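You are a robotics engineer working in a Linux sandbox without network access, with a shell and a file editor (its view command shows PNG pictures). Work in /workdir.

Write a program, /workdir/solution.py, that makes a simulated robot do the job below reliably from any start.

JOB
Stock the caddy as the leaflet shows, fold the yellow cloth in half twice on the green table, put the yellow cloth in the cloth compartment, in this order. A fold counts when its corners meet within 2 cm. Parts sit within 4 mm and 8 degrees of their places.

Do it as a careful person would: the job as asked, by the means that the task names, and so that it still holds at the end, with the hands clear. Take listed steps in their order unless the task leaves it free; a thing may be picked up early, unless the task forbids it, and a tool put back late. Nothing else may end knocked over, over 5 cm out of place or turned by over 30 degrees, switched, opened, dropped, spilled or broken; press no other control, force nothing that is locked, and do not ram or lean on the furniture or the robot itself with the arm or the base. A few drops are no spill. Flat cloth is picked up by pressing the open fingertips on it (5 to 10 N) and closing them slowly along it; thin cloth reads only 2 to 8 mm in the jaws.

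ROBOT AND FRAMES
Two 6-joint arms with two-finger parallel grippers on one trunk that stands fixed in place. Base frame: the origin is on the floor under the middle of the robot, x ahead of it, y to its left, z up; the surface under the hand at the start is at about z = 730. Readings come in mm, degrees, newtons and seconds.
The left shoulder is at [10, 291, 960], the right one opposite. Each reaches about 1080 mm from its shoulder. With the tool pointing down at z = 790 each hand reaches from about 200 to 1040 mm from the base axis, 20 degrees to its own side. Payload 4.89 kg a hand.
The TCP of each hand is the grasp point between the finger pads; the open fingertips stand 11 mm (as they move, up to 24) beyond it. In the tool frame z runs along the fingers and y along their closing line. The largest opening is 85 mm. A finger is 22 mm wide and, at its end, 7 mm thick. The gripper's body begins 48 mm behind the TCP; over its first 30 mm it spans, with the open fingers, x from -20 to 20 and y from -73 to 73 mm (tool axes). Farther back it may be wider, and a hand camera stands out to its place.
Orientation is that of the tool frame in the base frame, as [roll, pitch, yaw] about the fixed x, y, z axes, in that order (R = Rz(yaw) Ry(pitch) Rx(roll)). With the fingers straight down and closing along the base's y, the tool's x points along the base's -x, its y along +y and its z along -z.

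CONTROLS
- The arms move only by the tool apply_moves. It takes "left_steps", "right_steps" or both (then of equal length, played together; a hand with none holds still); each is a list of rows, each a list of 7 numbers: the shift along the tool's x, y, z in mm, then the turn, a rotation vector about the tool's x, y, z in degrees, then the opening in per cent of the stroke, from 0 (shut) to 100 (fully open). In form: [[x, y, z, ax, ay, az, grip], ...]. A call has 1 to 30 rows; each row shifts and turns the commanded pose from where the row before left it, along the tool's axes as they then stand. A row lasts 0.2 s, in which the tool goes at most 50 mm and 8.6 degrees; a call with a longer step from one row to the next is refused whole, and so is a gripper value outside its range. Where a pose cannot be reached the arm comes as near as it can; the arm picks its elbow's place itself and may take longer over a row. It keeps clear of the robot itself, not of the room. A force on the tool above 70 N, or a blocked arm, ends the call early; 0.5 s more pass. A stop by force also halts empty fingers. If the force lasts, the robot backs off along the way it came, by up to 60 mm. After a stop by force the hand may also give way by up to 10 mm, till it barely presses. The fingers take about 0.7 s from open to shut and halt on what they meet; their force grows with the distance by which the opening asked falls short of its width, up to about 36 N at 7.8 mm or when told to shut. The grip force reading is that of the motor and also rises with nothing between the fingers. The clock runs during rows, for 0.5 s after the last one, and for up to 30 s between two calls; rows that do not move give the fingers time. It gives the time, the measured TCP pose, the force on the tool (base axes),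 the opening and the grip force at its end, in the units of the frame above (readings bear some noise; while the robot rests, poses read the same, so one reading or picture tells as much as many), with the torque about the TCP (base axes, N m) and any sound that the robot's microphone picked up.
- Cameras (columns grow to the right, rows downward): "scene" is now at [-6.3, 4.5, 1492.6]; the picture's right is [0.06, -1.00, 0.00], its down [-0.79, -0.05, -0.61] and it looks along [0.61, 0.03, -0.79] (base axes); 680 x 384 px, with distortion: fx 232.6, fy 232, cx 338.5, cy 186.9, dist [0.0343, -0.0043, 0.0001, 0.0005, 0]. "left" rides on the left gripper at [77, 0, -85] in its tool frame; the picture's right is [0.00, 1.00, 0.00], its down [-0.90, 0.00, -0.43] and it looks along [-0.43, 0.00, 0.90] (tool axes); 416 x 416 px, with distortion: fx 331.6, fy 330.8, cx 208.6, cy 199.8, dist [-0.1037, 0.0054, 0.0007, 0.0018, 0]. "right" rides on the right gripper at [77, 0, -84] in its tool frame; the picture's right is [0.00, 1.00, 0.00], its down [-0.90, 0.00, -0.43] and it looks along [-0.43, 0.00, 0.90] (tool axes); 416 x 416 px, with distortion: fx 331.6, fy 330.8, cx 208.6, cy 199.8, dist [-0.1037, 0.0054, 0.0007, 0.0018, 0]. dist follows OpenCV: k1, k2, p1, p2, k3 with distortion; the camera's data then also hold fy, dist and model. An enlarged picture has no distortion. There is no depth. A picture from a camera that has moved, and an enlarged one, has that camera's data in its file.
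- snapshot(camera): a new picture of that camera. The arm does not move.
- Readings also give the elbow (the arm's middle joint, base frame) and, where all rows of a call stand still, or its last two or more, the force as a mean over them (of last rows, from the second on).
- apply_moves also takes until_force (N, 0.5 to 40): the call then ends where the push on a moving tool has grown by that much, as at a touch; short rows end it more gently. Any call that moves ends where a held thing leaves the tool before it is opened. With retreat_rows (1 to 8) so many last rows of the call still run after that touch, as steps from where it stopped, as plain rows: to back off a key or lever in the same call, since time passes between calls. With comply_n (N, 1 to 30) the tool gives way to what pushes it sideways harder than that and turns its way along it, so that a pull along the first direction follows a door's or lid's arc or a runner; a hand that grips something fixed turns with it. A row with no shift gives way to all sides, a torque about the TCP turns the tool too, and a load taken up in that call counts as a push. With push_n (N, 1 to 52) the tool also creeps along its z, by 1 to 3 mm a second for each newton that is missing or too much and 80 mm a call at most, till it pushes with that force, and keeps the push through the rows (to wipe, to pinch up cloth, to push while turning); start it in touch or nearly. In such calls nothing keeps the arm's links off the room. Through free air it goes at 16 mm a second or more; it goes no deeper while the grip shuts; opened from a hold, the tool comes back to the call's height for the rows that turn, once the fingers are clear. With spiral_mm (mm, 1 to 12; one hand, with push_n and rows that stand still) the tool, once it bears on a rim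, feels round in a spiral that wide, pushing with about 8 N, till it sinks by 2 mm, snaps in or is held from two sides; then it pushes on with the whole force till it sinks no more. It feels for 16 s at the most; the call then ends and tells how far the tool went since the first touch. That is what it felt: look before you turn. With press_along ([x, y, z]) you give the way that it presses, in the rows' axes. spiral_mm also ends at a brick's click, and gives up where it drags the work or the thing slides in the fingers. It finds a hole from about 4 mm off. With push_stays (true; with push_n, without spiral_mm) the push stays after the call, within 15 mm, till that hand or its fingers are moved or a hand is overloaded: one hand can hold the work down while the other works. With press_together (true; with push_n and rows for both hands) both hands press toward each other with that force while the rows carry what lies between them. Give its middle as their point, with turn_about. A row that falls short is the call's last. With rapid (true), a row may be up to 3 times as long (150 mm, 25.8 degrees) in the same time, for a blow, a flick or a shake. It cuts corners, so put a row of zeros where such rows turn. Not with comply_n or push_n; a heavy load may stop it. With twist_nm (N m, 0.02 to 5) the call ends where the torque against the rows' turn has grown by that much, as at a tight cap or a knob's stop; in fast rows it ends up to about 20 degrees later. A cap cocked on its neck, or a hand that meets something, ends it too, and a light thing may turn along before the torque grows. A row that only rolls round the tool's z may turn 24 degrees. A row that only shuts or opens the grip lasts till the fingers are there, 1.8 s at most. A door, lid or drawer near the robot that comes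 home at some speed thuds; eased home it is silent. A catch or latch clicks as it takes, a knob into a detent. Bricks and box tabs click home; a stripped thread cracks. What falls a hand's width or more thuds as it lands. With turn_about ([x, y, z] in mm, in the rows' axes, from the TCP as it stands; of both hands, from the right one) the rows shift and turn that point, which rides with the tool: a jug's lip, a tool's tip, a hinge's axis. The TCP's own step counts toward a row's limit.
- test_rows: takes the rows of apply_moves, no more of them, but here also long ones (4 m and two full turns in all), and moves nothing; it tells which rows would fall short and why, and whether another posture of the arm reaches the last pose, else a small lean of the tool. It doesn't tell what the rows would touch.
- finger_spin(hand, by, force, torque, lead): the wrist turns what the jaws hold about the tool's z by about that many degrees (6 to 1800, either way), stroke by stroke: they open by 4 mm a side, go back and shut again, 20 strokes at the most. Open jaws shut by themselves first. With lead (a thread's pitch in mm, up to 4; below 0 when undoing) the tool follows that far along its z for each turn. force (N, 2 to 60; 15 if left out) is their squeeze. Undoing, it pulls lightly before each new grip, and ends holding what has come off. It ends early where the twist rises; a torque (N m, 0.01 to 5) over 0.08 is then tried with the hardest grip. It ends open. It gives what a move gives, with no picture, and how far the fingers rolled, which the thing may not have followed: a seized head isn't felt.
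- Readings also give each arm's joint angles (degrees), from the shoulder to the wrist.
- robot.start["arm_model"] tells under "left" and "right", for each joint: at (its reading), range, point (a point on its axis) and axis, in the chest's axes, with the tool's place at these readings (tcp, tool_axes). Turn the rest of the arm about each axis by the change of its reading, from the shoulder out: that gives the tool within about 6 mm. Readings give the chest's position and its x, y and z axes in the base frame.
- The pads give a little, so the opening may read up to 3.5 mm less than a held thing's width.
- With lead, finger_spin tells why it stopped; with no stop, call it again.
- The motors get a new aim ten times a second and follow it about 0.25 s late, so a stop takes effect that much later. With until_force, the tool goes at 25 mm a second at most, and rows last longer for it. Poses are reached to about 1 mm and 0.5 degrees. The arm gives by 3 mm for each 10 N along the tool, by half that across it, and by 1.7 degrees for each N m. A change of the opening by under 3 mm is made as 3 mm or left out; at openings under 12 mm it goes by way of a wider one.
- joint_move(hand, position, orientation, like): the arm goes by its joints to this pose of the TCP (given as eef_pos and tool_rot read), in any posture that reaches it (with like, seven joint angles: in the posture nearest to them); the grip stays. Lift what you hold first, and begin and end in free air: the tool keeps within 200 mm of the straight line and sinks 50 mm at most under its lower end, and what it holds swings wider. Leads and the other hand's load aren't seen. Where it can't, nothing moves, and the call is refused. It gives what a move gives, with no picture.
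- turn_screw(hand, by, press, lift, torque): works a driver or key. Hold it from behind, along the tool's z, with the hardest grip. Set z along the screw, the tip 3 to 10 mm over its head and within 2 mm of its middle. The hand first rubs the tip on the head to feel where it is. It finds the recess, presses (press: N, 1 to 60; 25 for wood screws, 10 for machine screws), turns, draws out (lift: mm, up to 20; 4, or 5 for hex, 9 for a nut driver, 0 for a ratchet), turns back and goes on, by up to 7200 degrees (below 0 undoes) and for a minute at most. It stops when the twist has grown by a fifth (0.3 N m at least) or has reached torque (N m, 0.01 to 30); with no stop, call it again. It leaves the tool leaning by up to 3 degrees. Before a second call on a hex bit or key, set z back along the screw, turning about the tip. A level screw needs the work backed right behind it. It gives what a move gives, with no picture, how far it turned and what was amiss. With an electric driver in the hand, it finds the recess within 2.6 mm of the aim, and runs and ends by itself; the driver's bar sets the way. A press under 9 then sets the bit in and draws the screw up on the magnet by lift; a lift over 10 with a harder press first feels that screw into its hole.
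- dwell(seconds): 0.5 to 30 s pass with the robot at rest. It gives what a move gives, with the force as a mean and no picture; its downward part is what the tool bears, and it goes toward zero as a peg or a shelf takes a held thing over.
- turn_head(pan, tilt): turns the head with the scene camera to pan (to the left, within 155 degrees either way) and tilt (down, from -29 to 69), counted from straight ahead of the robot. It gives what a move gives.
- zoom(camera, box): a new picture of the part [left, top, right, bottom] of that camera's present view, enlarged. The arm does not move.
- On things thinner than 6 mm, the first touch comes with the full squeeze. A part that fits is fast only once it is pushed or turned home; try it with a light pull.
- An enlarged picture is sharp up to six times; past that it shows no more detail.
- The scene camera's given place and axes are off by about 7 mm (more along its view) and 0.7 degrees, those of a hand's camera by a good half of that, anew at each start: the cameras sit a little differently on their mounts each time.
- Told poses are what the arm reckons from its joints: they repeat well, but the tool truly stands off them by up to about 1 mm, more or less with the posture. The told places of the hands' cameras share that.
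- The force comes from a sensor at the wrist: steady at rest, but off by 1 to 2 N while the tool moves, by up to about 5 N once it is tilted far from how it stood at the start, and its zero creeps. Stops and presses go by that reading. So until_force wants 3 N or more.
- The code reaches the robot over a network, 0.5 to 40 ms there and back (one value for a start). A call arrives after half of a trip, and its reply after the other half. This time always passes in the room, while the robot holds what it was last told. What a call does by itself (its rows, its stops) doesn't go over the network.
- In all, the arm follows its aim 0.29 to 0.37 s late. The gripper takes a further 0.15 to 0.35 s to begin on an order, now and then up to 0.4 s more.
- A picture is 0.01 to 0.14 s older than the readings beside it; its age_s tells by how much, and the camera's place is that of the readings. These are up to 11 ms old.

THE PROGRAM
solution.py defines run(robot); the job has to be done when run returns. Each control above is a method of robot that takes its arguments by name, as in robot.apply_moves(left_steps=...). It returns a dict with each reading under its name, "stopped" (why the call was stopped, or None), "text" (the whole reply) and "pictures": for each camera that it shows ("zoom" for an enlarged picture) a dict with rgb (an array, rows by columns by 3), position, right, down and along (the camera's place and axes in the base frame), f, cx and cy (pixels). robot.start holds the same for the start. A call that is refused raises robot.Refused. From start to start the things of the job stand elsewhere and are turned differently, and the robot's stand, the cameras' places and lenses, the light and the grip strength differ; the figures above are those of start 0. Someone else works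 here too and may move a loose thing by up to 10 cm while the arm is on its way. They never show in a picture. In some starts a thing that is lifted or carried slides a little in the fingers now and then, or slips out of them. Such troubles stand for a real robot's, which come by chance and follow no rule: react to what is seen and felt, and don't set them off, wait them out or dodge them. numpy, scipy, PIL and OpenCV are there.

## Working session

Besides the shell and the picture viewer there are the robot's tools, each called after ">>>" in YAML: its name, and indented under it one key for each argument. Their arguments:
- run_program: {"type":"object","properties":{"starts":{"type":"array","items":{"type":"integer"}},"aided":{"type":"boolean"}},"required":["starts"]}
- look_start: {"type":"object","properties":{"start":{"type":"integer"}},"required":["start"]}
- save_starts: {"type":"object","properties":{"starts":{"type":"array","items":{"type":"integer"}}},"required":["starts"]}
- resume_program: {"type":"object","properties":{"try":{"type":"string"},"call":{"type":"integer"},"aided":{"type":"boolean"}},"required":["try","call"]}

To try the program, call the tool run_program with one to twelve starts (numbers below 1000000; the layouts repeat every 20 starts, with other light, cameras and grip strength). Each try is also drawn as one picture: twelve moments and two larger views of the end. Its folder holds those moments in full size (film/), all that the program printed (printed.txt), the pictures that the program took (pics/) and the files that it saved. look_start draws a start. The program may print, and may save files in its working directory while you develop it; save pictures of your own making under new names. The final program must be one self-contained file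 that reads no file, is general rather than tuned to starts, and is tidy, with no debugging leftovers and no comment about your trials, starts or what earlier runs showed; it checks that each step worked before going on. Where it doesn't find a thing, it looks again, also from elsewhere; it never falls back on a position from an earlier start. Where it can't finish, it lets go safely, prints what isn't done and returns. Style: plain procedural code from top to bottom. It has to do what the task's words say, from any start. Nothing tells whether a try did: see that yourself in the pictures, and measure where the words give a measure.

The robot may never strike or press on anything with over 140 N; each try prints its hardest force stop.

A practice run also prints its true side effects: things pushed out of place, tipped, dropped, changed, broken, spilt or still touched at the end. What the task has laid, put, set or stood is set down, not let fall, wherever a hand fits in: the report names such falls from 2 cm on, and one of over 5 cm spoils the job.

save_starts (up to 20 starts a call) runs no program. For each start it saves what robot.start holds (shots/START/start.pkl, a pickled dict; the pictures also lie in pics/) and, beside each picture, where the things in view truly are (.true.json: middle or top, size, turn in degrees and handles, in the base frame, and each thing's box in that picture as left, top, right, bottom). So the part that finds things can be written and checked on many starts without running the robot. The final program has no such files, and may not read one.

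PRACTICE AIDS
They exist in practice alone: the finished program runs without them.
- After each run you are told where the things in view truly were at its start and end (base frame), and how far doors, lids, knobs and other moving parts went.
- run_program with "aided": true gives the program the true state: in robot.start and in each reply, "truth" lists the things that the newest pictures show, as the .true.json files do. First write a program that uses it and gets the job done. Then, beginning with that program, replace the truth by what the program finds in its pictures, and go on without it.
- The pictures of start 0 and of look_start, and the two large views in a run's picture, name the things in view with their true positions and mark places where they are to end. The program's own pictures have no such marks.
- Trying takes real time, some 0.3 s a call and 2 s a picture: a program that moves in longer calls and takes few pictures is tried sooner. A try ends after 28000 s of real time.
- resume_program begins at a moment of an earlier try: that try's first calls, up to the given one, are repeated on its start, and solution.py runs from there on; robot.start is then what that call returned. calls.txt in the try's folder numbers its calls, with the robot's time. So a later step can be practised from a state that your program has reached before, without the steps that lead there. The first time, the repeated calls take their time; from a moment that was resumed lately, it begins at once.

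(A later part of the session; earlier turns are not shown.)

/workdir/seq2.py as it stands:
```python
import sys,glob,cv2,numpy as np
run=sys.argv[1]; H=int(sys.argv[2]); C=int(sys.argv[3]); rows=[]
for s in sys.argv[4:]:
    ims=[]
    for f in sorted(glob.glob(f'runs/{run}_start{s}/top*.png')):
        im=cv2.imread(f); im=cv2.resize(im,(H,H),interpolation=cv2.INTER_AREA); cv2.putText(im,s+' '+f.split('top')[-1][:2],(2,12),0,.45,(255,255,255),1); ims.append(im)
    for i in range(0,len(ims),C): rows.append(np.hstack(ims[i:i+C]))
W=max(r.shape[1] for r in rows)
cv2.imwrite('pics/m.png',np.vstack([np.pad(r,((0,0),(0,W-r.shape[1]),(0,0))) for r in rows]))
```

```bash
cd /workdir; cat dev/hooks.py dev/chooks.py dev/r_flat.py dev/r_fold.py; cat dev/t8.py dev/mkres.py; cat cl.sh
```

```text
# ======== development hooks
import sys as _sys, pickle as _pk, time as _tm
_T={}; _PICS=[]
def _f(v):
    if isinstance(v,(tuple,list)): return '('+' '.join(_f(x) for x in v)+')'
    if isinstance(v,np.ndarray):
        if v.shape==(3,3): return 'R'+_f(Rotation.from_matrix(v).as_euler('xyz',degrees=True))
        return '['+' '.join(_f(x) for x in v)+']' if v.size<13 else f'<{v.shape}>'
    if isinstance(v,(float,np.floating)): return f'{v:.2f}' if abs(v)<1.5 else f'{v:.1f}'
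    if isinstance(v,dict): return '{}'
    return str(v)
def log(*a): open('log.txt','a').write(' '.join(_f(v) for v in a)+'\n')
_call=call; _N=[0]
def call(control,**kw):
    r=_call(control,**kw); _N[0]+=1
    f=_sys._getframe(1); st=[]
    while f and len(st)<3:
        if f.f_code.co_name not in('move','go','w','<lambda>'): st.append(f'{f.f_code.co_name}:{f.f_lineno}')
        f=f.f_back
    hs=[h for h in HANDS if h+'_steps' in kw]
    log(f'#{_N[0]}',r.get('time'),control[:4],st[0],*[(h[0],np.array(r[h+'_eef_pos']),'F',np.array(r[h+'_ft_force']),'w',r[h+'_width'],'gf',round(r[h+'_grasp_force'])) for h in hs],*(['STOP',r['stopped'][15:80]] if r.get('stopped') else []))
    ex=[l for l in r.get('text','').split('\n') if l.strip() and not l.startswith(('left','right','chest','head','time','truth','scene','zoom'))]
    ex=[l for l in ex if not l.startswith('stopped')]
    if ex and control=='apply_moves': log('     TEXT',' | '.join(ex)[:200])
    for t in r.get('truth') or []:
        n=t['name'].replace('orange ',''); o=_T.get(n)
        if 'centre' in t and n!='yellow cloth' and 'shirt' not in n and o and (norm(np.subtract(o['centre'],t['centre']))>1.5 or abs(o.get('tilt',0)-t.get('tilt',0))>1): log('     TRUTH',n,np.array(t['centre']),'tilt',t.get('tilt'),'yaw',t.get('yaw'),'was',np.array(o['centre']))
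        _T[n]=t
    return r
def _wrap(n,show=lambda a,r:r):
    g=globals()[n]
    def w(*a,**k):
        r=g(*a,**k); log('   ',n,*[x for x in a if isinstance(x,str)],'->',show(a,r)); return r
    globals()[n]=w
def _err(a,r):
    t=_T.get(a[1]); return (r[1],'err',middle(a[1],r[0])-t['centre']) if t else r
def _held(a,r):
    t=_T.get(a[1]); _PICS.append(({k:v for k,v in a[0].items() if k in('rgb','position','right','down','along','f','fy','cx','cy','dist')},a[1],a[2],measured('right'),S['caddy'],t)); _pk.dump(_PICS,open('held.pkl','wb'))
    return (r[1],'d',r[0][0]-a[2][0],r[0][1]-a[2][1],'err',middle(a[1],held_pose(r[0]))-t['centre'] if t else 0)
for _n in('fit_mount','fit_caddy','upside_down','seated','parts_from_hand','table_bounds','find_leaflet'): _wrap(_n)
_wrap('fit_resting',_err); _wrap('plan_grasp',lambda a,r:(r[0],round(heading(r[1][1][:,1])-90),r[2])); _wrap('likeness',lambda a,r:r) if 0 else 0

_lk=likeness
def likeness(pic,name,pose,shifts):
    r=_lk(pic,name,pose,shifts)
    if len(shifts)==1: log('    likeness',name,r)
    return r

# ======== cloth hooks
_ci=cloth_in; _K=[0]; _TAG=['']
def _corners():
    t=_T.get('yellow cloth'); return np.array(t['own_corners']) if t else None
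def _gaps():
    O=_corners(); return [int(round(norm(O[i]-O[j]))) for i,j in((0,1),(1,2),(2,3),(3,0),(0,2),(1,3))] if O is not None else None
def cloth_in(pic,around,half,step,z):
    c=_ci(pic,around,half,step,z)
    if step==1 and c:
        _K[0]+=1; m=c[1].mean(0).round(); pts=flat(m,TABLE+z)+grid(230,1).reshape(461,461,3)[::-1,::-1]
        u=project(pic,pts).astype(np.float32); im=np.ascontiguousarray(cv2.remap(pic['rgb'],u[...,0],u[...,1],cv2.INTER_LINEAR)[...,::-1])
        px=lambda q:(int(230-(q[1]-m[1])),int(230-(q[0]-m[0])))
        for q in tips(c): cv2.circle(im,px(q),3,(0,0,255),1)
        O=_corners()
        for i,q in enumerate(O if O is not None else []): cv2.putText(im,str(i),(px(q)[0]-4,px(q)[1]+4),0,0.5,(255,0,0),1)
        who=_sys._getframe(3).f_code.co_name[:7]
        cv2.imwrite(f'top{_K[0]:02d}_{who}.png',im)
        C=corners_of(c)
        log('LOOK',_K[0],who,'t',S['reply']['time'],'open',openness(c),'sides',sides_of(C),'flaws',flaws(c),'gaps',_gaps())
        _PICS.append((who,c[0].astype(np.float32),O,S['table'],S['caddy'],_N[0])); _pk.dump(_PICS,open('looks.pkl','wb'))
    return c
_pinch=pinch
def pinch(grips,*a,**k):
    r=_pinch(grips,*a,**k); log('PINCH',_sys._getframe(1).f_code.co_name,r,*[(h[0],g[0],width(h),round(S['reply'][h+'_grasp_force'])) for h,g in grips.items()]); return r
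def _stocked():
    for n in PARTS: S['parts'][n]=holder_pose(n); S['stocked'].append(n)
def _rel(): 
    O=_corners(); return (O-O.mean(0)).round().astype(int).tolist()
_lac=look_at_cloth
def _capped(*a):
    if S['reply']['time']>430 and not S.get('flat'): raise RuntimeError('dev cap')
    return _lac(*a)
look_at_cloth=_capped
def run(robot):
    begin(robot); survey(); _stocked(); v=int(robot.start['left_eef_pos'][0]*10)%4; log('NOTE variant',v)
    try: cloth=spread(look_at_cloth())
    except RuntimeError as e: log('NOTE',e); return
    S['flat']=True; log('FLAT',S['reply']['time'],_gaps(),flaws(cloth)); W=work_area()
    fold(cloth,0,44,W+[-72,0],132); strip=look_at_cloth(W,4); log('FOLD1',S['reply']['time'],_gaps())
    fold(strip,-48,(38,50)[v%2],W+[-125,-22],90); quarter=look_at_cloth(W,8); log('FOLD2',(38,50)[v%2],S['reply']['time'],_gaps(),_rel())
    shift_folded(quarter,W+[30,-22],90,0,v//2==0); quarter=look_at_cloth(W,8); log('FOLD3 plow',v//2==0,S['reply']['time'],_gaps(),_rel())
    shift_folded(quarter,in_caddy(COMPARTMENT+[66,0,0])[:2],90+S['caddy'][2],6,v//2==1); look_at_cloth(in_caddy(COMPARTMENT)[:2],14)
    log('STOW plow',v//2==1,S['reply']['time'],_gaps(),_rel(),_corners().mean(0)-in_caddy(COMPARTMENT))
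    park('left')
def _rel(): 
    O=_corners(); return (O-O.mean(0)).round().astype(int).tolist()
def run(robot):
    _resume(robot)
    cloth=cloth_in(snapshot('left'),work_area(),330,1,2); log('FLAT',S['reply']['time'],_gaps())
    first_fold(cloth); strip=look_at_cloth(work_area(),4); log('FOLD1',S['reply']['time'],_gaps())
    second_fold(strip); quarter=look_at_cloth(work_area(),8); log('FOLD2',S['reply']['time'],_gaps(),_rel())
    put_away(quarter); look_at_cloth(in_caddy(COMPARTMENT)[:2],14); log('STOW',S['reply']['time'],_gaps(),_rel(),_tm.strftime('%X'))
from tcl import *
from t9 import from_outline
import pickle
def apart(P): a,b=(arm_line(h,*P[h]) for h in HANDS); return np.linalg.norm(a[:,None]-b,axis=2).min()
def rect(c,a,w,h):
    u=np.stack(np.meshgrid(np.arange(-w/2,w/2),np.arange(-h/2,h/2)),-1).reshape(-1,2); R=spin(a)[:2,:2]
    b=u[(abs(u[:,0])>w/2-1.5)|(abs(u[:,1])>h/2-1.5)]; return b@R.T+c,u@R.T+c
def watch(s):
    m=world(s); am=m.apply_moves; rec=[]
    def f(**kw):
        n=max(len(v) for k,v in kw.items() if 'steps' in k); worst=[999,0,0,999]
        for i in range(n):
            r=am(**{k:v[i:i+1] for k,v in kw.items() if 'steps' in k})
            sr=[stretch_and_roll(h,*m.P[h]) for h in HANDS]
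            worst=[min(worst[0],apart(m.P)),max(worst[1],max(a for a,b in sr)),max(worst[2],max(abs(b) for a,b in sr)),min(worst[3],min(clearance(m.P[h][0]+hand_points(int(r[h+'_width']))@m.P[h][1].T) for h in HANDS))]
        rec.append(tuple(int(x) for x in worst)); return r
    G['snapshot']=lambda h:None
    def do(fn,*a):
        m.apply_moves=am; look_down(work_area(),490); m.apply_moves=f; rec.clear(); G[fn](*a); return list(rec)
    return do
if __name__=='__main__':
  for s in (11,13,9,18):
    do=watch(s); W=work_area(); print(s,S['caddy']); E1=W+[-72,0]; E2=W+[-125,-22]
    for fn,a in (('fold',(rect(W,0,274,274),0,44,E1,132)),('fold',(rect(E1+50*way(42),42,134,274),-48,38,E2,90)),('shift_folded',(rect(E2+[50,0],0,132,134),in_caddy(COMPARTMENT+[66,0,0])[:2],90,6))):
        r=do(fn,*a); print('  ',fn,*[r[0]]+r[-5:])
import re,sys,glob,numpy as np
out={}
for d in sys.argv[1:]:
    L=open(d+'/log.txt').read()
    num=lambda s:[float(x) for x in re.findall(r'-?\d+\.?\d*',s)]
    m=[num(x) for x in re.findall(r'fit_mount -> (.*)',L)][-2:]; tb=num(re.search(r'table_bounds -> (.*)',L)[1]); lf=num(re.search(r'find_leaflet -> (.*)',L)[1])
    st=dict(left=m[0][:6],right=m[1][:6],caddy=m[1][6:9],table=tb,leaflet=lf[1:],name=d)
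    for t in re.findall(r'^LOOK \d+ \S+ t (\S+)',L,re.M): out[float(t)]=out.get(float(t),[])+[st]
open('dev/res.py','w').write('_RES='+repr(out)+'''
def _resume(robot):
    begin(robot); t=robot.start['time']; r=call('snapshot',camera='left'); cands=[s for k,v in _RES.items() if abs(k-t)<0.35 for s in v]
    tc=_T.get('grey caddy'); st=min(cands,key=lambda s:norm(np.subtract(s['caddy'][:2],tc['centre'][:2])) if tc else 0)
    S.update(caddy=np.array(st['caddy']),table=tuple(st['table']),leaflet=(np.array(st['leaflet'][:3]),st['leaflet'][3]),mount={h:np.array(st[h]) for h in HANDS}); _stocked(); log('NOTE',st['name'],_tm.strftime('%X'))
''')
#!/bin/bash
# cl.sh run starts...
r=$1; shift
for s in "$@"; do echo "== $s"; grep -E "^(LOOK|PINCH|FLAT|FOLD|STOW|NOTE)|STOP.*(block|left the|70)" runs/${r}_start$s/log.txt | sed -E 's/\.[0-9]\b//g' | cut -c1-150; done
python3 seq.py $r ${H:-180} "$@"
```

```bash
cd /workdir; cat src/e_parts.py
```

```text
# ---------------------------------------------------------------- first look

def calibrate(hand):
    """Look at the caddy's rims from three sides to learn how the hand's camera sits and where the caddy is."""
    for attempt in range(3):
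        pics = []
        for x, y, yaw, lean in ((-60, 40, 80, 0), (-120, 0, 0, 0), (-50, -40, -90, -10)):
            R = down(S['caddy'][2] + yaw * SIDE[hand], lean)
            go(hand, *view(in_caddy([x, y * SIDE[hand], 25]), R, 245), wait=2)
            pics.append(call('snapshot', camera=hand)['pictures'][hand])
        mount, caddy, support = fit_mount(pics, S['caddy'])
        if support > 400:
            S['mount'][hand], S['caddy'] = mount, caddy
            return park(hand)
        park(hand)
        S['caddy'] = caddy_from_head()
    raise RuntimeError("the caddy's holders weren't made out")


def caddy_from_head():
    for pan, tilt in ((None, None), (0, 52), (-25, 48), (25, 48)):
        if pan is not None:
            call('turn_head', pan=pan, tilt=tilt)
        score, caddy = spot_caddy(head_picture(), (650, -50), 380)
        if score > 0.6:
            pic = head_picture(in_caddy([0, 0, 10], caddy), 330)
            return fit_caddy(pic, match_rims(pic, caddy, 21, np.arange(-6, 7, 1.5)))[0]
    raise RuntimeError("the caddy wasn't found")


def survey():
    move({hand: [(PARKED[hand], down(), 85)] for hand in HANDS}, wait=1)
    S['caddy'] = caddy_from_head()
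    calibrate('left')
    calibrate('right')
    S['head shift'] = flat(S['caddy'] - caddy_from_head())
    wide = dict(S['wide'], position=S['wide']['position'] + S['head shift'])
    S['table'] = table_bounds(wide, S['caddy'])
    score, S['leaflet'] = find_leaflet(wide, S['caddy'])
    if score < 0.4:
        raise RuntimeError("the leaflet wasn't found")
    parts_from_head()


def loose_parts():
    return [name for name in PARTS if name not in S['stocked']]


def parts_from_head():
    """Note where the head sees parts standing on the table."""
    near, right, _ = S['table']
    centre = np.array([near + 270, right + 250, TABLE])
    pic = head_picture(centre, 580)
    for name in S['stocked']:
        blank_out(pic, name, S['parts'][name])
    for name in loose_parts():
        score, pose = spot_part(pic, name, centre, 300)
        if score > 0.4:
            S['parts'][name] = pose
            blank_out(pic, name, pose)


def parts_from_hand(wanted, around, half):
    """Note the parts that the right hand's camera shows clearly near a point. Tells whether the wanted one, which
    may also have fallen over, is among them."""
    pic, seen = snapshot('right'), []
    for name in S['stocked']:
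        blank_out(pic, name, S['parts'][name])
    for name in loose_parts():
        fits = [fit_resting(pic, name, S['parts'][name]) if name in S['parts'] else (None, 0.0)]
        for fallen in (False, True):
            if not fallen or (name == wanted and (max(fit[1] for fit in fits) < 0.85 or name in S['dropped'])):
                score, pose = spot_part(pic, name, flat(around, TABLE), half, fallen)
                if score > 0.35:
                    fits.append(fit_resting(pic, name, pose))
        pose, agreement = max(fits, key=lambda fit: fit[1])
        if agreement > 0.68:
            S['parts'][name] = same_way_up(name, pose)
            blank_out(pic, name, pose)
            seen.append(name)
    return wanted in seen


def flipped(name, pose):
    return pose[0] + pose[1][:, 2] * height(name), pose[1] @ turn([180, 0, 0])


def same_way_up(name, pose):
    """The outlines of two parts don't tell top from foot, so what was known of that is kept."""
    known = S['parts'].get(name)
    if name in ('fuse pack', 'heat paste') and known and known[1][:, 2] @ pose[1][:, 2] < -0.7:
        return flipped(name, pose)
    return pose


def search(name, last_seen):
    """Look for a part from above, beginning where it was last."""
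    near, right, _ = S['table']
    spots = [np.array([near + x, right + y, TABLE]) for x in (130, 330, 480) for y in (130, 330, 530)]
    for spot in [flat(last_seen, TABLE)] + sorted(spots, key=lambda spot: norm(spot[:2] - last_seen[:2])):
        poses = [view(spot, down(0, lean), distance) for distance in (330, 400, 470) for lean in (-8, 5, 20, 35)]
        points = hand_points(85)
        for p, R in poses:
            if p[2] > TABLE + 150 and reachable('right', p, R) and clearance(p + points @ R.T) > 25:
                travel('right', p, R, 85)
                if parts_from_hand(name, spot, 170):
                    return
                break
    park('right')
    parts_from_head()
    if name not in S['parts']:
        raise RuntimeError(f"the {name} wasn't found")


# ---------------------------------------------------------------- stocking the caddy
# How a part is held is told by its foot and its axes in the tool frame.

def backed_off(p, R, z):
    """The pose moved back along the fingers to a height over the table."""
    return p + R[:, 2] * (TABLE + z - p[2]) / R[2, 2], R


def held_pose(held):
    p, R = measured('right')
    return p + R @ held[0], R @ held[1]


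def upright_lean(held):
    """The lean of the hand at which the held part stands upright."""
    return heading(-held[1][::-2, 2])


def next_lean(held, lean):
    """The lean at which a part that was taken at this lean can rest most nearly upright."""
    leans = [a for a in (lean, lean - 90, lean + 90) if -60 < a < 50]
    return min(leans, key=lambda a: abs(wrap(a - upright_lean(held))))


def fits_holder(name, held, span, lean):
    return span == PARTS[name]['width'] and abs(upright_lean(held) - lean) < 5 and -10 < lean < 34


def grasps(name):
    """The ways to close the right hand on a part as it rests: effort, yaw, lean, pose, span and how it is held."""
    foot, axes = S['parts'][name]
    axis, part = axes[:, 2], PARTS[name]
    if name == 'fuse pack':
        closings = [(axes[:, k], span) for k, span in ((1, part['width']), (0, 50)) if abs(axes[2, k]) < 0.5]
    elif abs(axis[2]) > 0.7:
        closings = [(flat(way(angle)), part['width']) for angle in range(0, 180, 15)]
    else:
        closings = [(unit(np.cross(UP, axis)), part['width'])]
    for closing, span in closings:
        for yaw in (wrap(heading(closing) - 90), wrap(heading(closing) + 90)):
            for lean in (0, 8, -8, 16, -16, 24, -24, 32, 36, 45, -45, -55):
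                R = down(yaw, lean)
                below = 10 * abs(R[2, 2]) + 11 * abs(R[2, 0])
                pads = foot + axis * (part['hold'] + below if axis[2] > 0.7 else height(name) * (0.62 + 0.3 * axis[2]))
                pads[2] = max(pads[2], TABLE + below + 3)
                p = pads - R[:, 2] * (finger_length(span) - 10)
                own = axes if name == 'fuse pack' else np.c_[np.cross(R[:, 1], axis), R[:, 1], axis]
                held = ((foot - p) @ R * [1, 0, 1], R.T @ own)
                if fits_holder(name, held, span, lean):
                    effort = abs(yaw) / 30 + abs(lean) / 3
                else:
                    effort = 14 + abs(wrap(next_lean(held, lean) - upright_lean(held))) / 6 + abs(yaw) / 60 + abs(lean) / 30
                yield effort, yaw, lean, (p, R), span, held


def plan_grasp(name):
    """The grasp with the most room and the least effort: its lean, pose, span and how the part is then held."""
    best = (np.inf,)
    for effort, yaw, lean, (p, R), span, held in sorted(grasps(name), key=lambda grasp: grasp[0]):
        high = backed_off(p, R, 150)[0]
        if effort < best[0] and reachable('right', p, R) and reachable('right', high, R):
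            points = hand_points(span + JAW_ROOM) @ R.T
            room = min(clearance(q + points, name) for q in np.linspace(p, high, 5))
            cost = effort + max(0, 12 - room) + 10 * max(0, 4 - room)
            if cost < best[0] and (p + points)[:, 2].min() > TABLE + 1:
                best = (cost, lean, (p, R), span, held)
    if best[0] == np.inf:
        raise RuntimeError(f'the {name} is out of reach')
    return best[1:]


def pick(name):
    """Take a part as it rests. Gives the hand's lean, the span in the jaws and how the part is held, or None."""
    for attempt in range(4):
        before = middle(name, S['parts'][name])
        _, pose, span, _ = plan_grasp(name)
        travel('right', *backed_off(*pose, 150), span + JAW_ROOM)
        if not parts_from_hand(name, before, 130):
            return None
        lean, pose, span, _ = plan_grasp(name)
        if norm(middle(name, S['parts'][name]) - before) > 25:
            continue
        top = max((S['parts'][name][0] + corners @ S['parts'][name][1].T)[:, 2].max() for _, corners in pieces(name))
        travel('right', *backed_off(*pose, 150), span + JAW_ROOM, then=[backed_off(*pose, top - TABLE + 42)])
        closer, agreement = fit_resting(snapshot('right'), name, S['parts'][name])
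        shift = middle(name, closer) - middle(name, S['parts'][name])
        if agreement > 0.5 and norm(shift) < 3:
            break
    else:
        return None
    _, _, _, held = plan_grasp(name)
    p, R = pose[0] + shift, pose[1]
    reached = go('right', p, until_force=4) or norm(measured('right')[0] - p) < 2
    if reached:
        go('right', opening=span - 10)
    if not reached or abs(width('right') - span + 1) > 4:
        go('right', opening=span + JAW_ROOM, wait=2)
        go('right', *backed_off(p, R, 150))
        return None
    del S['parts'][name]
    return lean, span, (held[0] + (p - measured('right')[0]) @ R * [1, 0, 1], held[1])


def load_points(name, span, held):
    """Points on the hand and on the part in it, in the tool frame."""
    corners = np.vstack([corners[::3] if len(corners) > 8 else corners for _, corners in pieces(name)])
    return np.vstack([hand_points(span), held[0] + np.vstack([corners, corners * [1, 1, 0.6]]) @ held[1].T])


def carry(name, span, held, p, R):
    """Take the held part to a pose, no higher than its way needs. Tells whether it is still in the fingers."""
    points = load_points(name, span, held)
    start = S['aim']['right']
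    for rise in range(45, 200, 20):
        first = backed_off(*start, start[0][2] - TABLE + rise) if start[1][2, 2] < -0.8 else (start[0] + UP * rise, start[1])
        lowest = (p + points @ R.T)[:, 2].min() - TABLE
        stations = [first] + route('right', first, (p + UP * max(0, rise - lowest), R))
        clouds = [q + points @ A.T for q, A in along_route(stations)]
        if min(min(clearance(cloud), cloud[:, 2].min() - TABLE) for cloud in clouds) > 12:
            break
    move({'right': stations + [(p, R)]}, step=32, wait=1)
    return abs(width('right') - span) < 5 and not S['reply']['stopped']


def set_down(name, span, held, lean):
    """Put the held part on a free spot of the table, as nearly upright as the grasp allows."""
    near, right, _ = S['table']
    body, hand = load_points(name, span, held)[len(hand_points(span)):], hand_points(span + JAW_ROOM)
    here, best = measured('right')[0], (np.inf,)
    for yaw in range(-180, 180, 30):
        R = down(yaw, next_lean(held, lean))
        axis = R @ held[1][:, 2]
        awkward = abs(wrap(heading(-axis))) / 15 if abs(axis[2]) < 0.7 else abs(yaw) / 60
        for spot in ((near + x, right + y) for x in range(100, 400, 45) for y in range(80, 330, 45)):
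            p = flat(np.subtract(spot, (body @ R.T).mean(0)[:2]), TABLE - (body @ R.T)[:, 2].min())
            effort = awkward + norm(p - here) / 150
            if effort < best[0] and reachable('right', p, R) and reachable('right', p + UP * 130, R):
                cost = effort + max(0, 60 - clearance(p + body @ R.T)) / 4 + max(0, 20 - clearance(p + hand @ R.T))
                if cost < best[0]:
                    best = (cost, p, R)
    _, p, R = best
    if not carry(name, span, held, p + UP * 18, R):
        return False
    go('right', p - UP * 4, step=4, until_force=4)
    S['parts'][name] = held_pose(held)
    go('right', opening=span + JAW_ROOM, wait=1)
    go('right', *backed_off(*S['aim']['right'], 150))
    return True


def over_holder(name, held, z):
    """The hand's pose that holds the part upright over its holder, with its foot at a height over the table."""
    R = down(S['caddy'][2], upright_lean(held))
    return in_caddy([*PARTS[name]['place'][:2], z]) - R @ held[0], R


def upside_down(pic, name, pose):
    """Whether a held fuse pack lacks its print on top, or the heat paste shows its label's lines the wrong way up."""
    foot, axes = pose
    light = tones(pic)[2]
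    if name == 'fuse pack':
        top = sample(light, project(pic, foot + (grid(1, 0.1) * [17, 4, 0] + UP * height(name)) @ axes.T))
        return np.percentile(top, 70) - np.percentile(top, 10) < 0.25
    if name == 'heat paste':
        facing = heading((pic['position'] - foot) @ axes)
        heights = np.arange(8, 30.1, 0.5)
        side = np.array([[flat(14 * way(facing + angle), z) for angle in range(-40, 41, 8)] for z in heights])
        profile = np.median(sample(light, project(pic, foot + side @ axes.T)), axis=1)
        return heights[3:-3][np.argmax(profile[:-6] + profile[6:] - 2 * profile[3:-3])] < 18.5
    return False


def refind_caddy(pic):
    """Correct the caddy's pose from a hand's picture. Tells whether enough of its rims were seen."""
    for half, angles in ((6, (0,)), (120, range(-12, 13, 3))):
        caddy, support = fit_caddy(pic, match_rims(pic, S['caddy'], half, angles))
        if support > 45:
            shift = flat(caddy - S['caddy'])
            S['caddy'] = caddy
            for name in S['stocked']:
                S['parts'][name] = holder_pose(name)
            return norm(shift)
    return None


def holder_pose(name):
    return in_caddy([*PARTS[name]['place'][:2], CADDY_FLOOR]), spin(S['caddy'][2])


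def insert(name, span, held, lean):
    """Set the held part into its holder, or else back on the table. Tells whether it went into the holder."""
    rim = PARTS[name]['place'][2]
    for attempt in range(3):
        if not carry(name, span, held, *over_holder(name, held, rim + 20)):
            return False
        pic = snapshot('right')
        shift = refind_caddy(pic)
        if shift is None or shift < 8:
            break
    if name in S['dropped'] and upside_down(pic, name, held_pose(held)):
        set_down(name, span, flipped(name, held), lean)
        return False
    axis = held[1][:, 2]
    off_centre = fit_state(pic, name, lambda x: held_pose((held[0] + [0, x[0], 0] + x[1] * axis, held[1])), (0, 0), (0.5, 3))[2][0]
    p, R = over_holder(name, (held[0] + [0, np.clip(off_centre, -1, 1), 0], held[1]), rim + 12)
    go('right', p, R, wait=1)
    go('right', shifted('right', flat(p - measured('right')[0])))
    go('right', shifted('right', -UP * (rim + 18 - CADDY_FLOOR)), step=4, until_force=6)
    for limit, feeling in ((CADDY_FLOOR + 3, {}), (rim - 5.5, {'spiral_mm': 4})):
        if held_pose(held)[0][2] > TABLE + limit and width('right') > span - 5:
            move({'right': [(None,)] * 6}, push_n=9, press_along=(-UP @ R).tolist(), **feeling)
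    if held_pose(held)[0][2] > TABLE + rim - 5.5 and not S['reply']['stopped'] and width('right') > span - 5:
        set_down(name, span, held, lean)
        return False
    go('right', opening=span + (4 if name == 'tape roll' else 9), wait=1)
    go('right', lifted('right', 150), wait=1)
    return True


def seated(name):
    """Whether the right hand's camera sees the part standing in its holder, from where it is or from the side."""
    for yaw in (None, -50, 40):
        if yaw is not None:
            travel('right', *view(holder_pose(name)[0], down(yaw, 8), 270), 85)
        pic = snapshot('right')
        refind_caddy(pic)
        pose, agreement = fit_resting(pic, name, holder_pose(name))
        likely = likeness(pic, name, pose, np.zeros((1, 3)))[0]
        if agreement > 0.5 and likely > 0.25 and norm(pose[0] - holder_pose(name)[0]) < 3.5:
            return True
    return False


def stock(name):
    last_seen = in_caddy([0, -230, 0])
    for attempt in range(10):
        if name not in S['parts']:
            search(name, last_seen)
        grasp = pick(name)
        if grasp is None:
            last_seen = S['parts'].pop(name)[0]
            continue
        lean, span, held = grasp
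        taken = measured('right')[0]
        if not fits_holder(name, held, span, lean):
            set_down(name, span, held, lean)
        elif insert(name, span, held, lean) and seated(name):
            S['stocked'].append(name)
            S['parts'][name] = holder_pose(name)
            return
        if name not in S['parts']:
            S['dropped'].add(name)
            last_seen = (taken + measured('right')[0]) / 2
    raise RuntimeError(f"the {name} didn't get into its holder")
```

```bash
cd /workdir; cat dev/t12.py dev/tcl.py dev/mock.py dev/mock2.py dev/t10.py; python3 seq2.py 028 120 14 0 1 2 3 4 5
```

```text
from tcl import *
from t9 import from_outline
import pickle,re
rows=[]
for d in sorted(glob.glob('/workdir/runs/02[58]_start*')):
    looks=[x for x in pickle.load(open(d+'/looks.pkl','rb')) if isinstance(x[0],str)]; last=None
    for k,l in enumerate(looks):
        c=from_outline(l[1]); O=l[2]
        if openness(c)<0.9 or (last is not None and abs(O-last).max()<2): continue
        last=O; m=c[1].mean(0); a=wrap(cv2.minAreaRect(c[0].astype(np.float32))[2],90); C=corners_of(c)
        rs=[(c[0]@way(a+t)).max()-m@way(a+t) for t in(-135,-45,45,135)]
        rt=[(O[np.argmin(np.hypot(*(O[:,:2]-q).T)),:2]-m)@way(a+t) for q,t in zip(C,(-135,-45,45,135))]
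        rows.append((openness(c),min(rs),min(rt),sides_of(C).min(),flaws(c).max(),min(norm(O[i]-O[i-1]) for i in range(4)),d[14:]+':%d'%(k+1)))
for r in sorted(rows,key=lambda r:-r[1]): 
    if r[1]>172: print('%.2f r %.0f true %.0f side %.0f fl %.1f tside %.0f'%r[:6],r[6][4:],end=' | ')
import sys,glob,json,cv2,numpy as np,time,os
sys.path.insert(0,'/workdir/dev'); from mock import *
from load import sheet
G={}; exec(''.join(open(f).read() for f in sorted(glob.glob('/workdir/src/*.py'))),G); globals().update(G)
def world(s):
    m=Mock(s,[]); begin(m); T={t['name']:t for t in m.T}; c=T['grey caddy']['centre']
    S['caddy']=np.array([c[0],c[1],0.]); S['table']=(c[0]-195,c[1]-394,c[1]+730); S['leaflet']=(np.array([c[0]+194,c[1]+100,730.]),0)
    for n in PARTS: S['parts'][n]=holder_pose(n)
    return m
def load(p):
    c={k:np.array(v) if isinstance(v,list) else v for k,v in json.load(open(p[:-3]+'json')).items()}; c['rgb']=cv2.imread(p)[...,::-1].copy(); return c
if __name__=='__main__':
  for s in (0,1,3,4,13,11):
    world(s); used=[]
    for p in sorted(glob.glob(f'/workdir/runs/009_start{s}/pics/*left.png'))[1:9]:
        pic=load(p); t0=time.time(); c=cloth_in(pic,work_area(),330,1,2)
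        if not c: continue
        plan=best_edge(c,used)
        used=stretch_edge(*plan) if plan else drag_out(c,used)
        C=corners_of(c); print(s,round(openness(c),2),sides_of(C).round(),flaws(c).round(1),bool(plan),plan and plan[-1],len(used),round(time.time()-t0,1))
        for q in C: iron(c,q)
    first_fold(c); second_fold(c); put_away(c)
import pickle,json,cv2,numpy as np,sys,os,glob
from scipy.spatial.transform import Rotation as Rot
class Mock:
    class Refused(Exception): pass
    def __init__(s,start,pics):
        s.start=pickle.load(open(f'/workdir/shots/{start}/start.pkl','rb')); s.T=list(pickle.load(open('/workdir/dev/layouts.pkl','rb'))[start].values()); s.start['truth']=s.T
        s.r={k:v for k,v in s.start.items() if k!='pictures'}; s.pics=pics; s.n=0
        s.P={h:(np.array(s.r[h+'_eef_pos']),Rot.from_euler('xyz',s.r[h+'_tool_rot'],degrees=True).as_matrix()) for h in('left','right')}
    def apply_moves(s,**kw):
        s.r=dict(s.r,stopped=None,text='')
        for h in s.P:
            p,R=s.P[h]; rows=kw.get(h+'_steps',[]); assert len(rows)<=30
            for w in rows:
                assert np.linalg.norm(w[:3])<=50 and np.linalg.norm(w[3:6])<=8.6 and 0<=w[6]<=100,w
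                p=p+R@w[:3]; R=R@Rot.from_rotvec(np.radians(w[3:6])).as_matrix(); s.r[h+'_width']=max(2,w[6]*.85)
            s.P[h]=p,R; s.r[h+'_eef_pos']=list(p); s.r[h+'_tool_rot']=list(Rot.from_matrix(R).as_euler('xyz',degrees=True)); s.r[h+'_grasp_force']=36
            s.r[h+'_ft_force']=[0,0,max(0,755-p[2])*3]
        s.r['time']+=.5+.2*max(len(kw.get(h+'_steps',[])) for h in s.P); return s.r
    def snapshot(s,camera):
        p=s.pics[min(s.n,len(s.pics)-1)]; s.n+=camera=='left'; c={k:np.array(v) if isinstance(v,list) else v for k,v in json.load(open(p[:-3]+'json')).items()}; c['rgb']=cv2.imread(p)[...,::-1].copy()
        return dict(s.r,pictures={camera:c})
    def zoom(s,camera,box): return dict(s.r,pictures={})
if __name__=='__main__':
    os.makedirs('/tmp/mock',exist_ok=True); os.chdir('/tmp/mock'); open('log.txt','w'); G={}; exec(open('/workdir/solution.py').read(),G)
    G['run'](Mock(10,sorted(glob.glob('/workdir/runs/008_start10/pics/*left.png'))[1:])); print(open('log.txt').read())
from mock import *
os.makedirs('/tmp/mock',exist_ok=True); os.chdir('/tmp/mock'); open('log.txt','w'); G={}; exec(open('/workdir/solution.py').read(),G)
m=Mock(7,sorted(glob.glob('/workdir/runs/009_start7/pics/*left.png'))[5:6]+[p for p in sorted(glob.glob('/workdir/runs/009_start7/pics/*left.png')) if p.split('/')[-1][:3] in sys.argv[1:]])
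C=[[[438,7,731],[695,8,731],[698,282,731],[436,269,731]],[[543,14,731],[548,6,731],[542,278,731],[555,267,731]]]
T=[t for t in m.T if t['name']=='yellow cloth'][0]; T['own_corners']=C[0]
z=m.zoom
def zoom(**kw):
    T['own_corners']=[[548,6,731],[548,6,731],[542,278,731],[542,278,731]] if m.r['time']<55 else [[548,70,731]]*4; return z(**kw)
m.zoom=zoom
G['run'](m); print(open('log.txt').read())
from tcl import *
from t9 import from_outline
from t8 import apart
import pickle,re
def who(points):
    keep=dict(S['parts']); out=[]
    for n in [None]+list(keep):
        S['parts']={n:keep[n]} if n else {}
        out.append((round(clearance(points),1),n is not None,n or 'caddy'))
    S['parts']=keep; return min(out)[2]
def watch2(s):
    m=world(s); am=m.apply_moves; rec=[]
    def f(**kw):
        n=max(len(v) for k,v in kw.items() if 'steps' in k); fr=sys._getframe(3); nm=fr.f_code.co_name
        for i in range(n):
            r=am(**{k:v[i:i+1] for k,v in kw.items() if 'steps' in k})
            cl=[(clearance(m.P[h][0]+hand_points(int(r[h+'_width']))@m.P[h][1].T),h) for h in HANDS]; c,h=min(cl)
            rec.append((apart(m.P),c,f'{nm}:{fr.f_lineno}/{i}of{n}',h,m.P[h],int(r[h+'_width'])))
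        return r
    G['snapshot']=lambda h:None
    def do(fn):
        m.apply_moves=am; look_down(work_area(),490); m.apply_moves=f; rec.clear(); fn(); return list(rec)
    return do
N=[]
for d in sys.argv[1:]:
    s=int(d.split('start')[1])%20; do=watch2(s); looks=[x for x in pickle.load(open(f'/workdir/runs/{d}/looks.pkl','rb')) if isinstance(x[0],str)]
    used=[]
    for k,l in enumerate(looks[:10]):
        c=from_outline(l[1])
        if k and openness(c)<0.27: break
        do(lambda:0); t0=time.process_time(); plan=best_edge(c,used); dt=time.process_time()-t0; out={}; N.append((dt,plan and heading(plan[0]['left'][0]-plan[0]['right'][0])))
        def run_it(): out['u']=stretch_edge(*plan) if plan else drag_out(c,used)
        r=do(run_it); used=out['u']; a=min(r,key=lambda x:x[0]); b=min(r,key=lambda x:x[1])
        if a[0]<135 or b[1]<10:
            print(d[4:],k+1,'edge %+d ang %d'%(plan[1],heading(plan[0]['left'][0]-plan[0]['right'][0])) if plan else 'drag',*(['apart %d'%a[0],a[2]] if a[0]<135 else []),*(['| clear %d'%b[1],b[2],b[3],who(b[4][0]+hand_points(b[5])@b[4][1].T),(b[4][0]-in_caddy([0,0,0])).round(),'cam',round(heading(b[4][1][:,0]))] if b[1]<10 else []))
print('dt',np.round([n[0] for n in N],1),'ang',[n[1] and int(n[1]) for n in N])
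```

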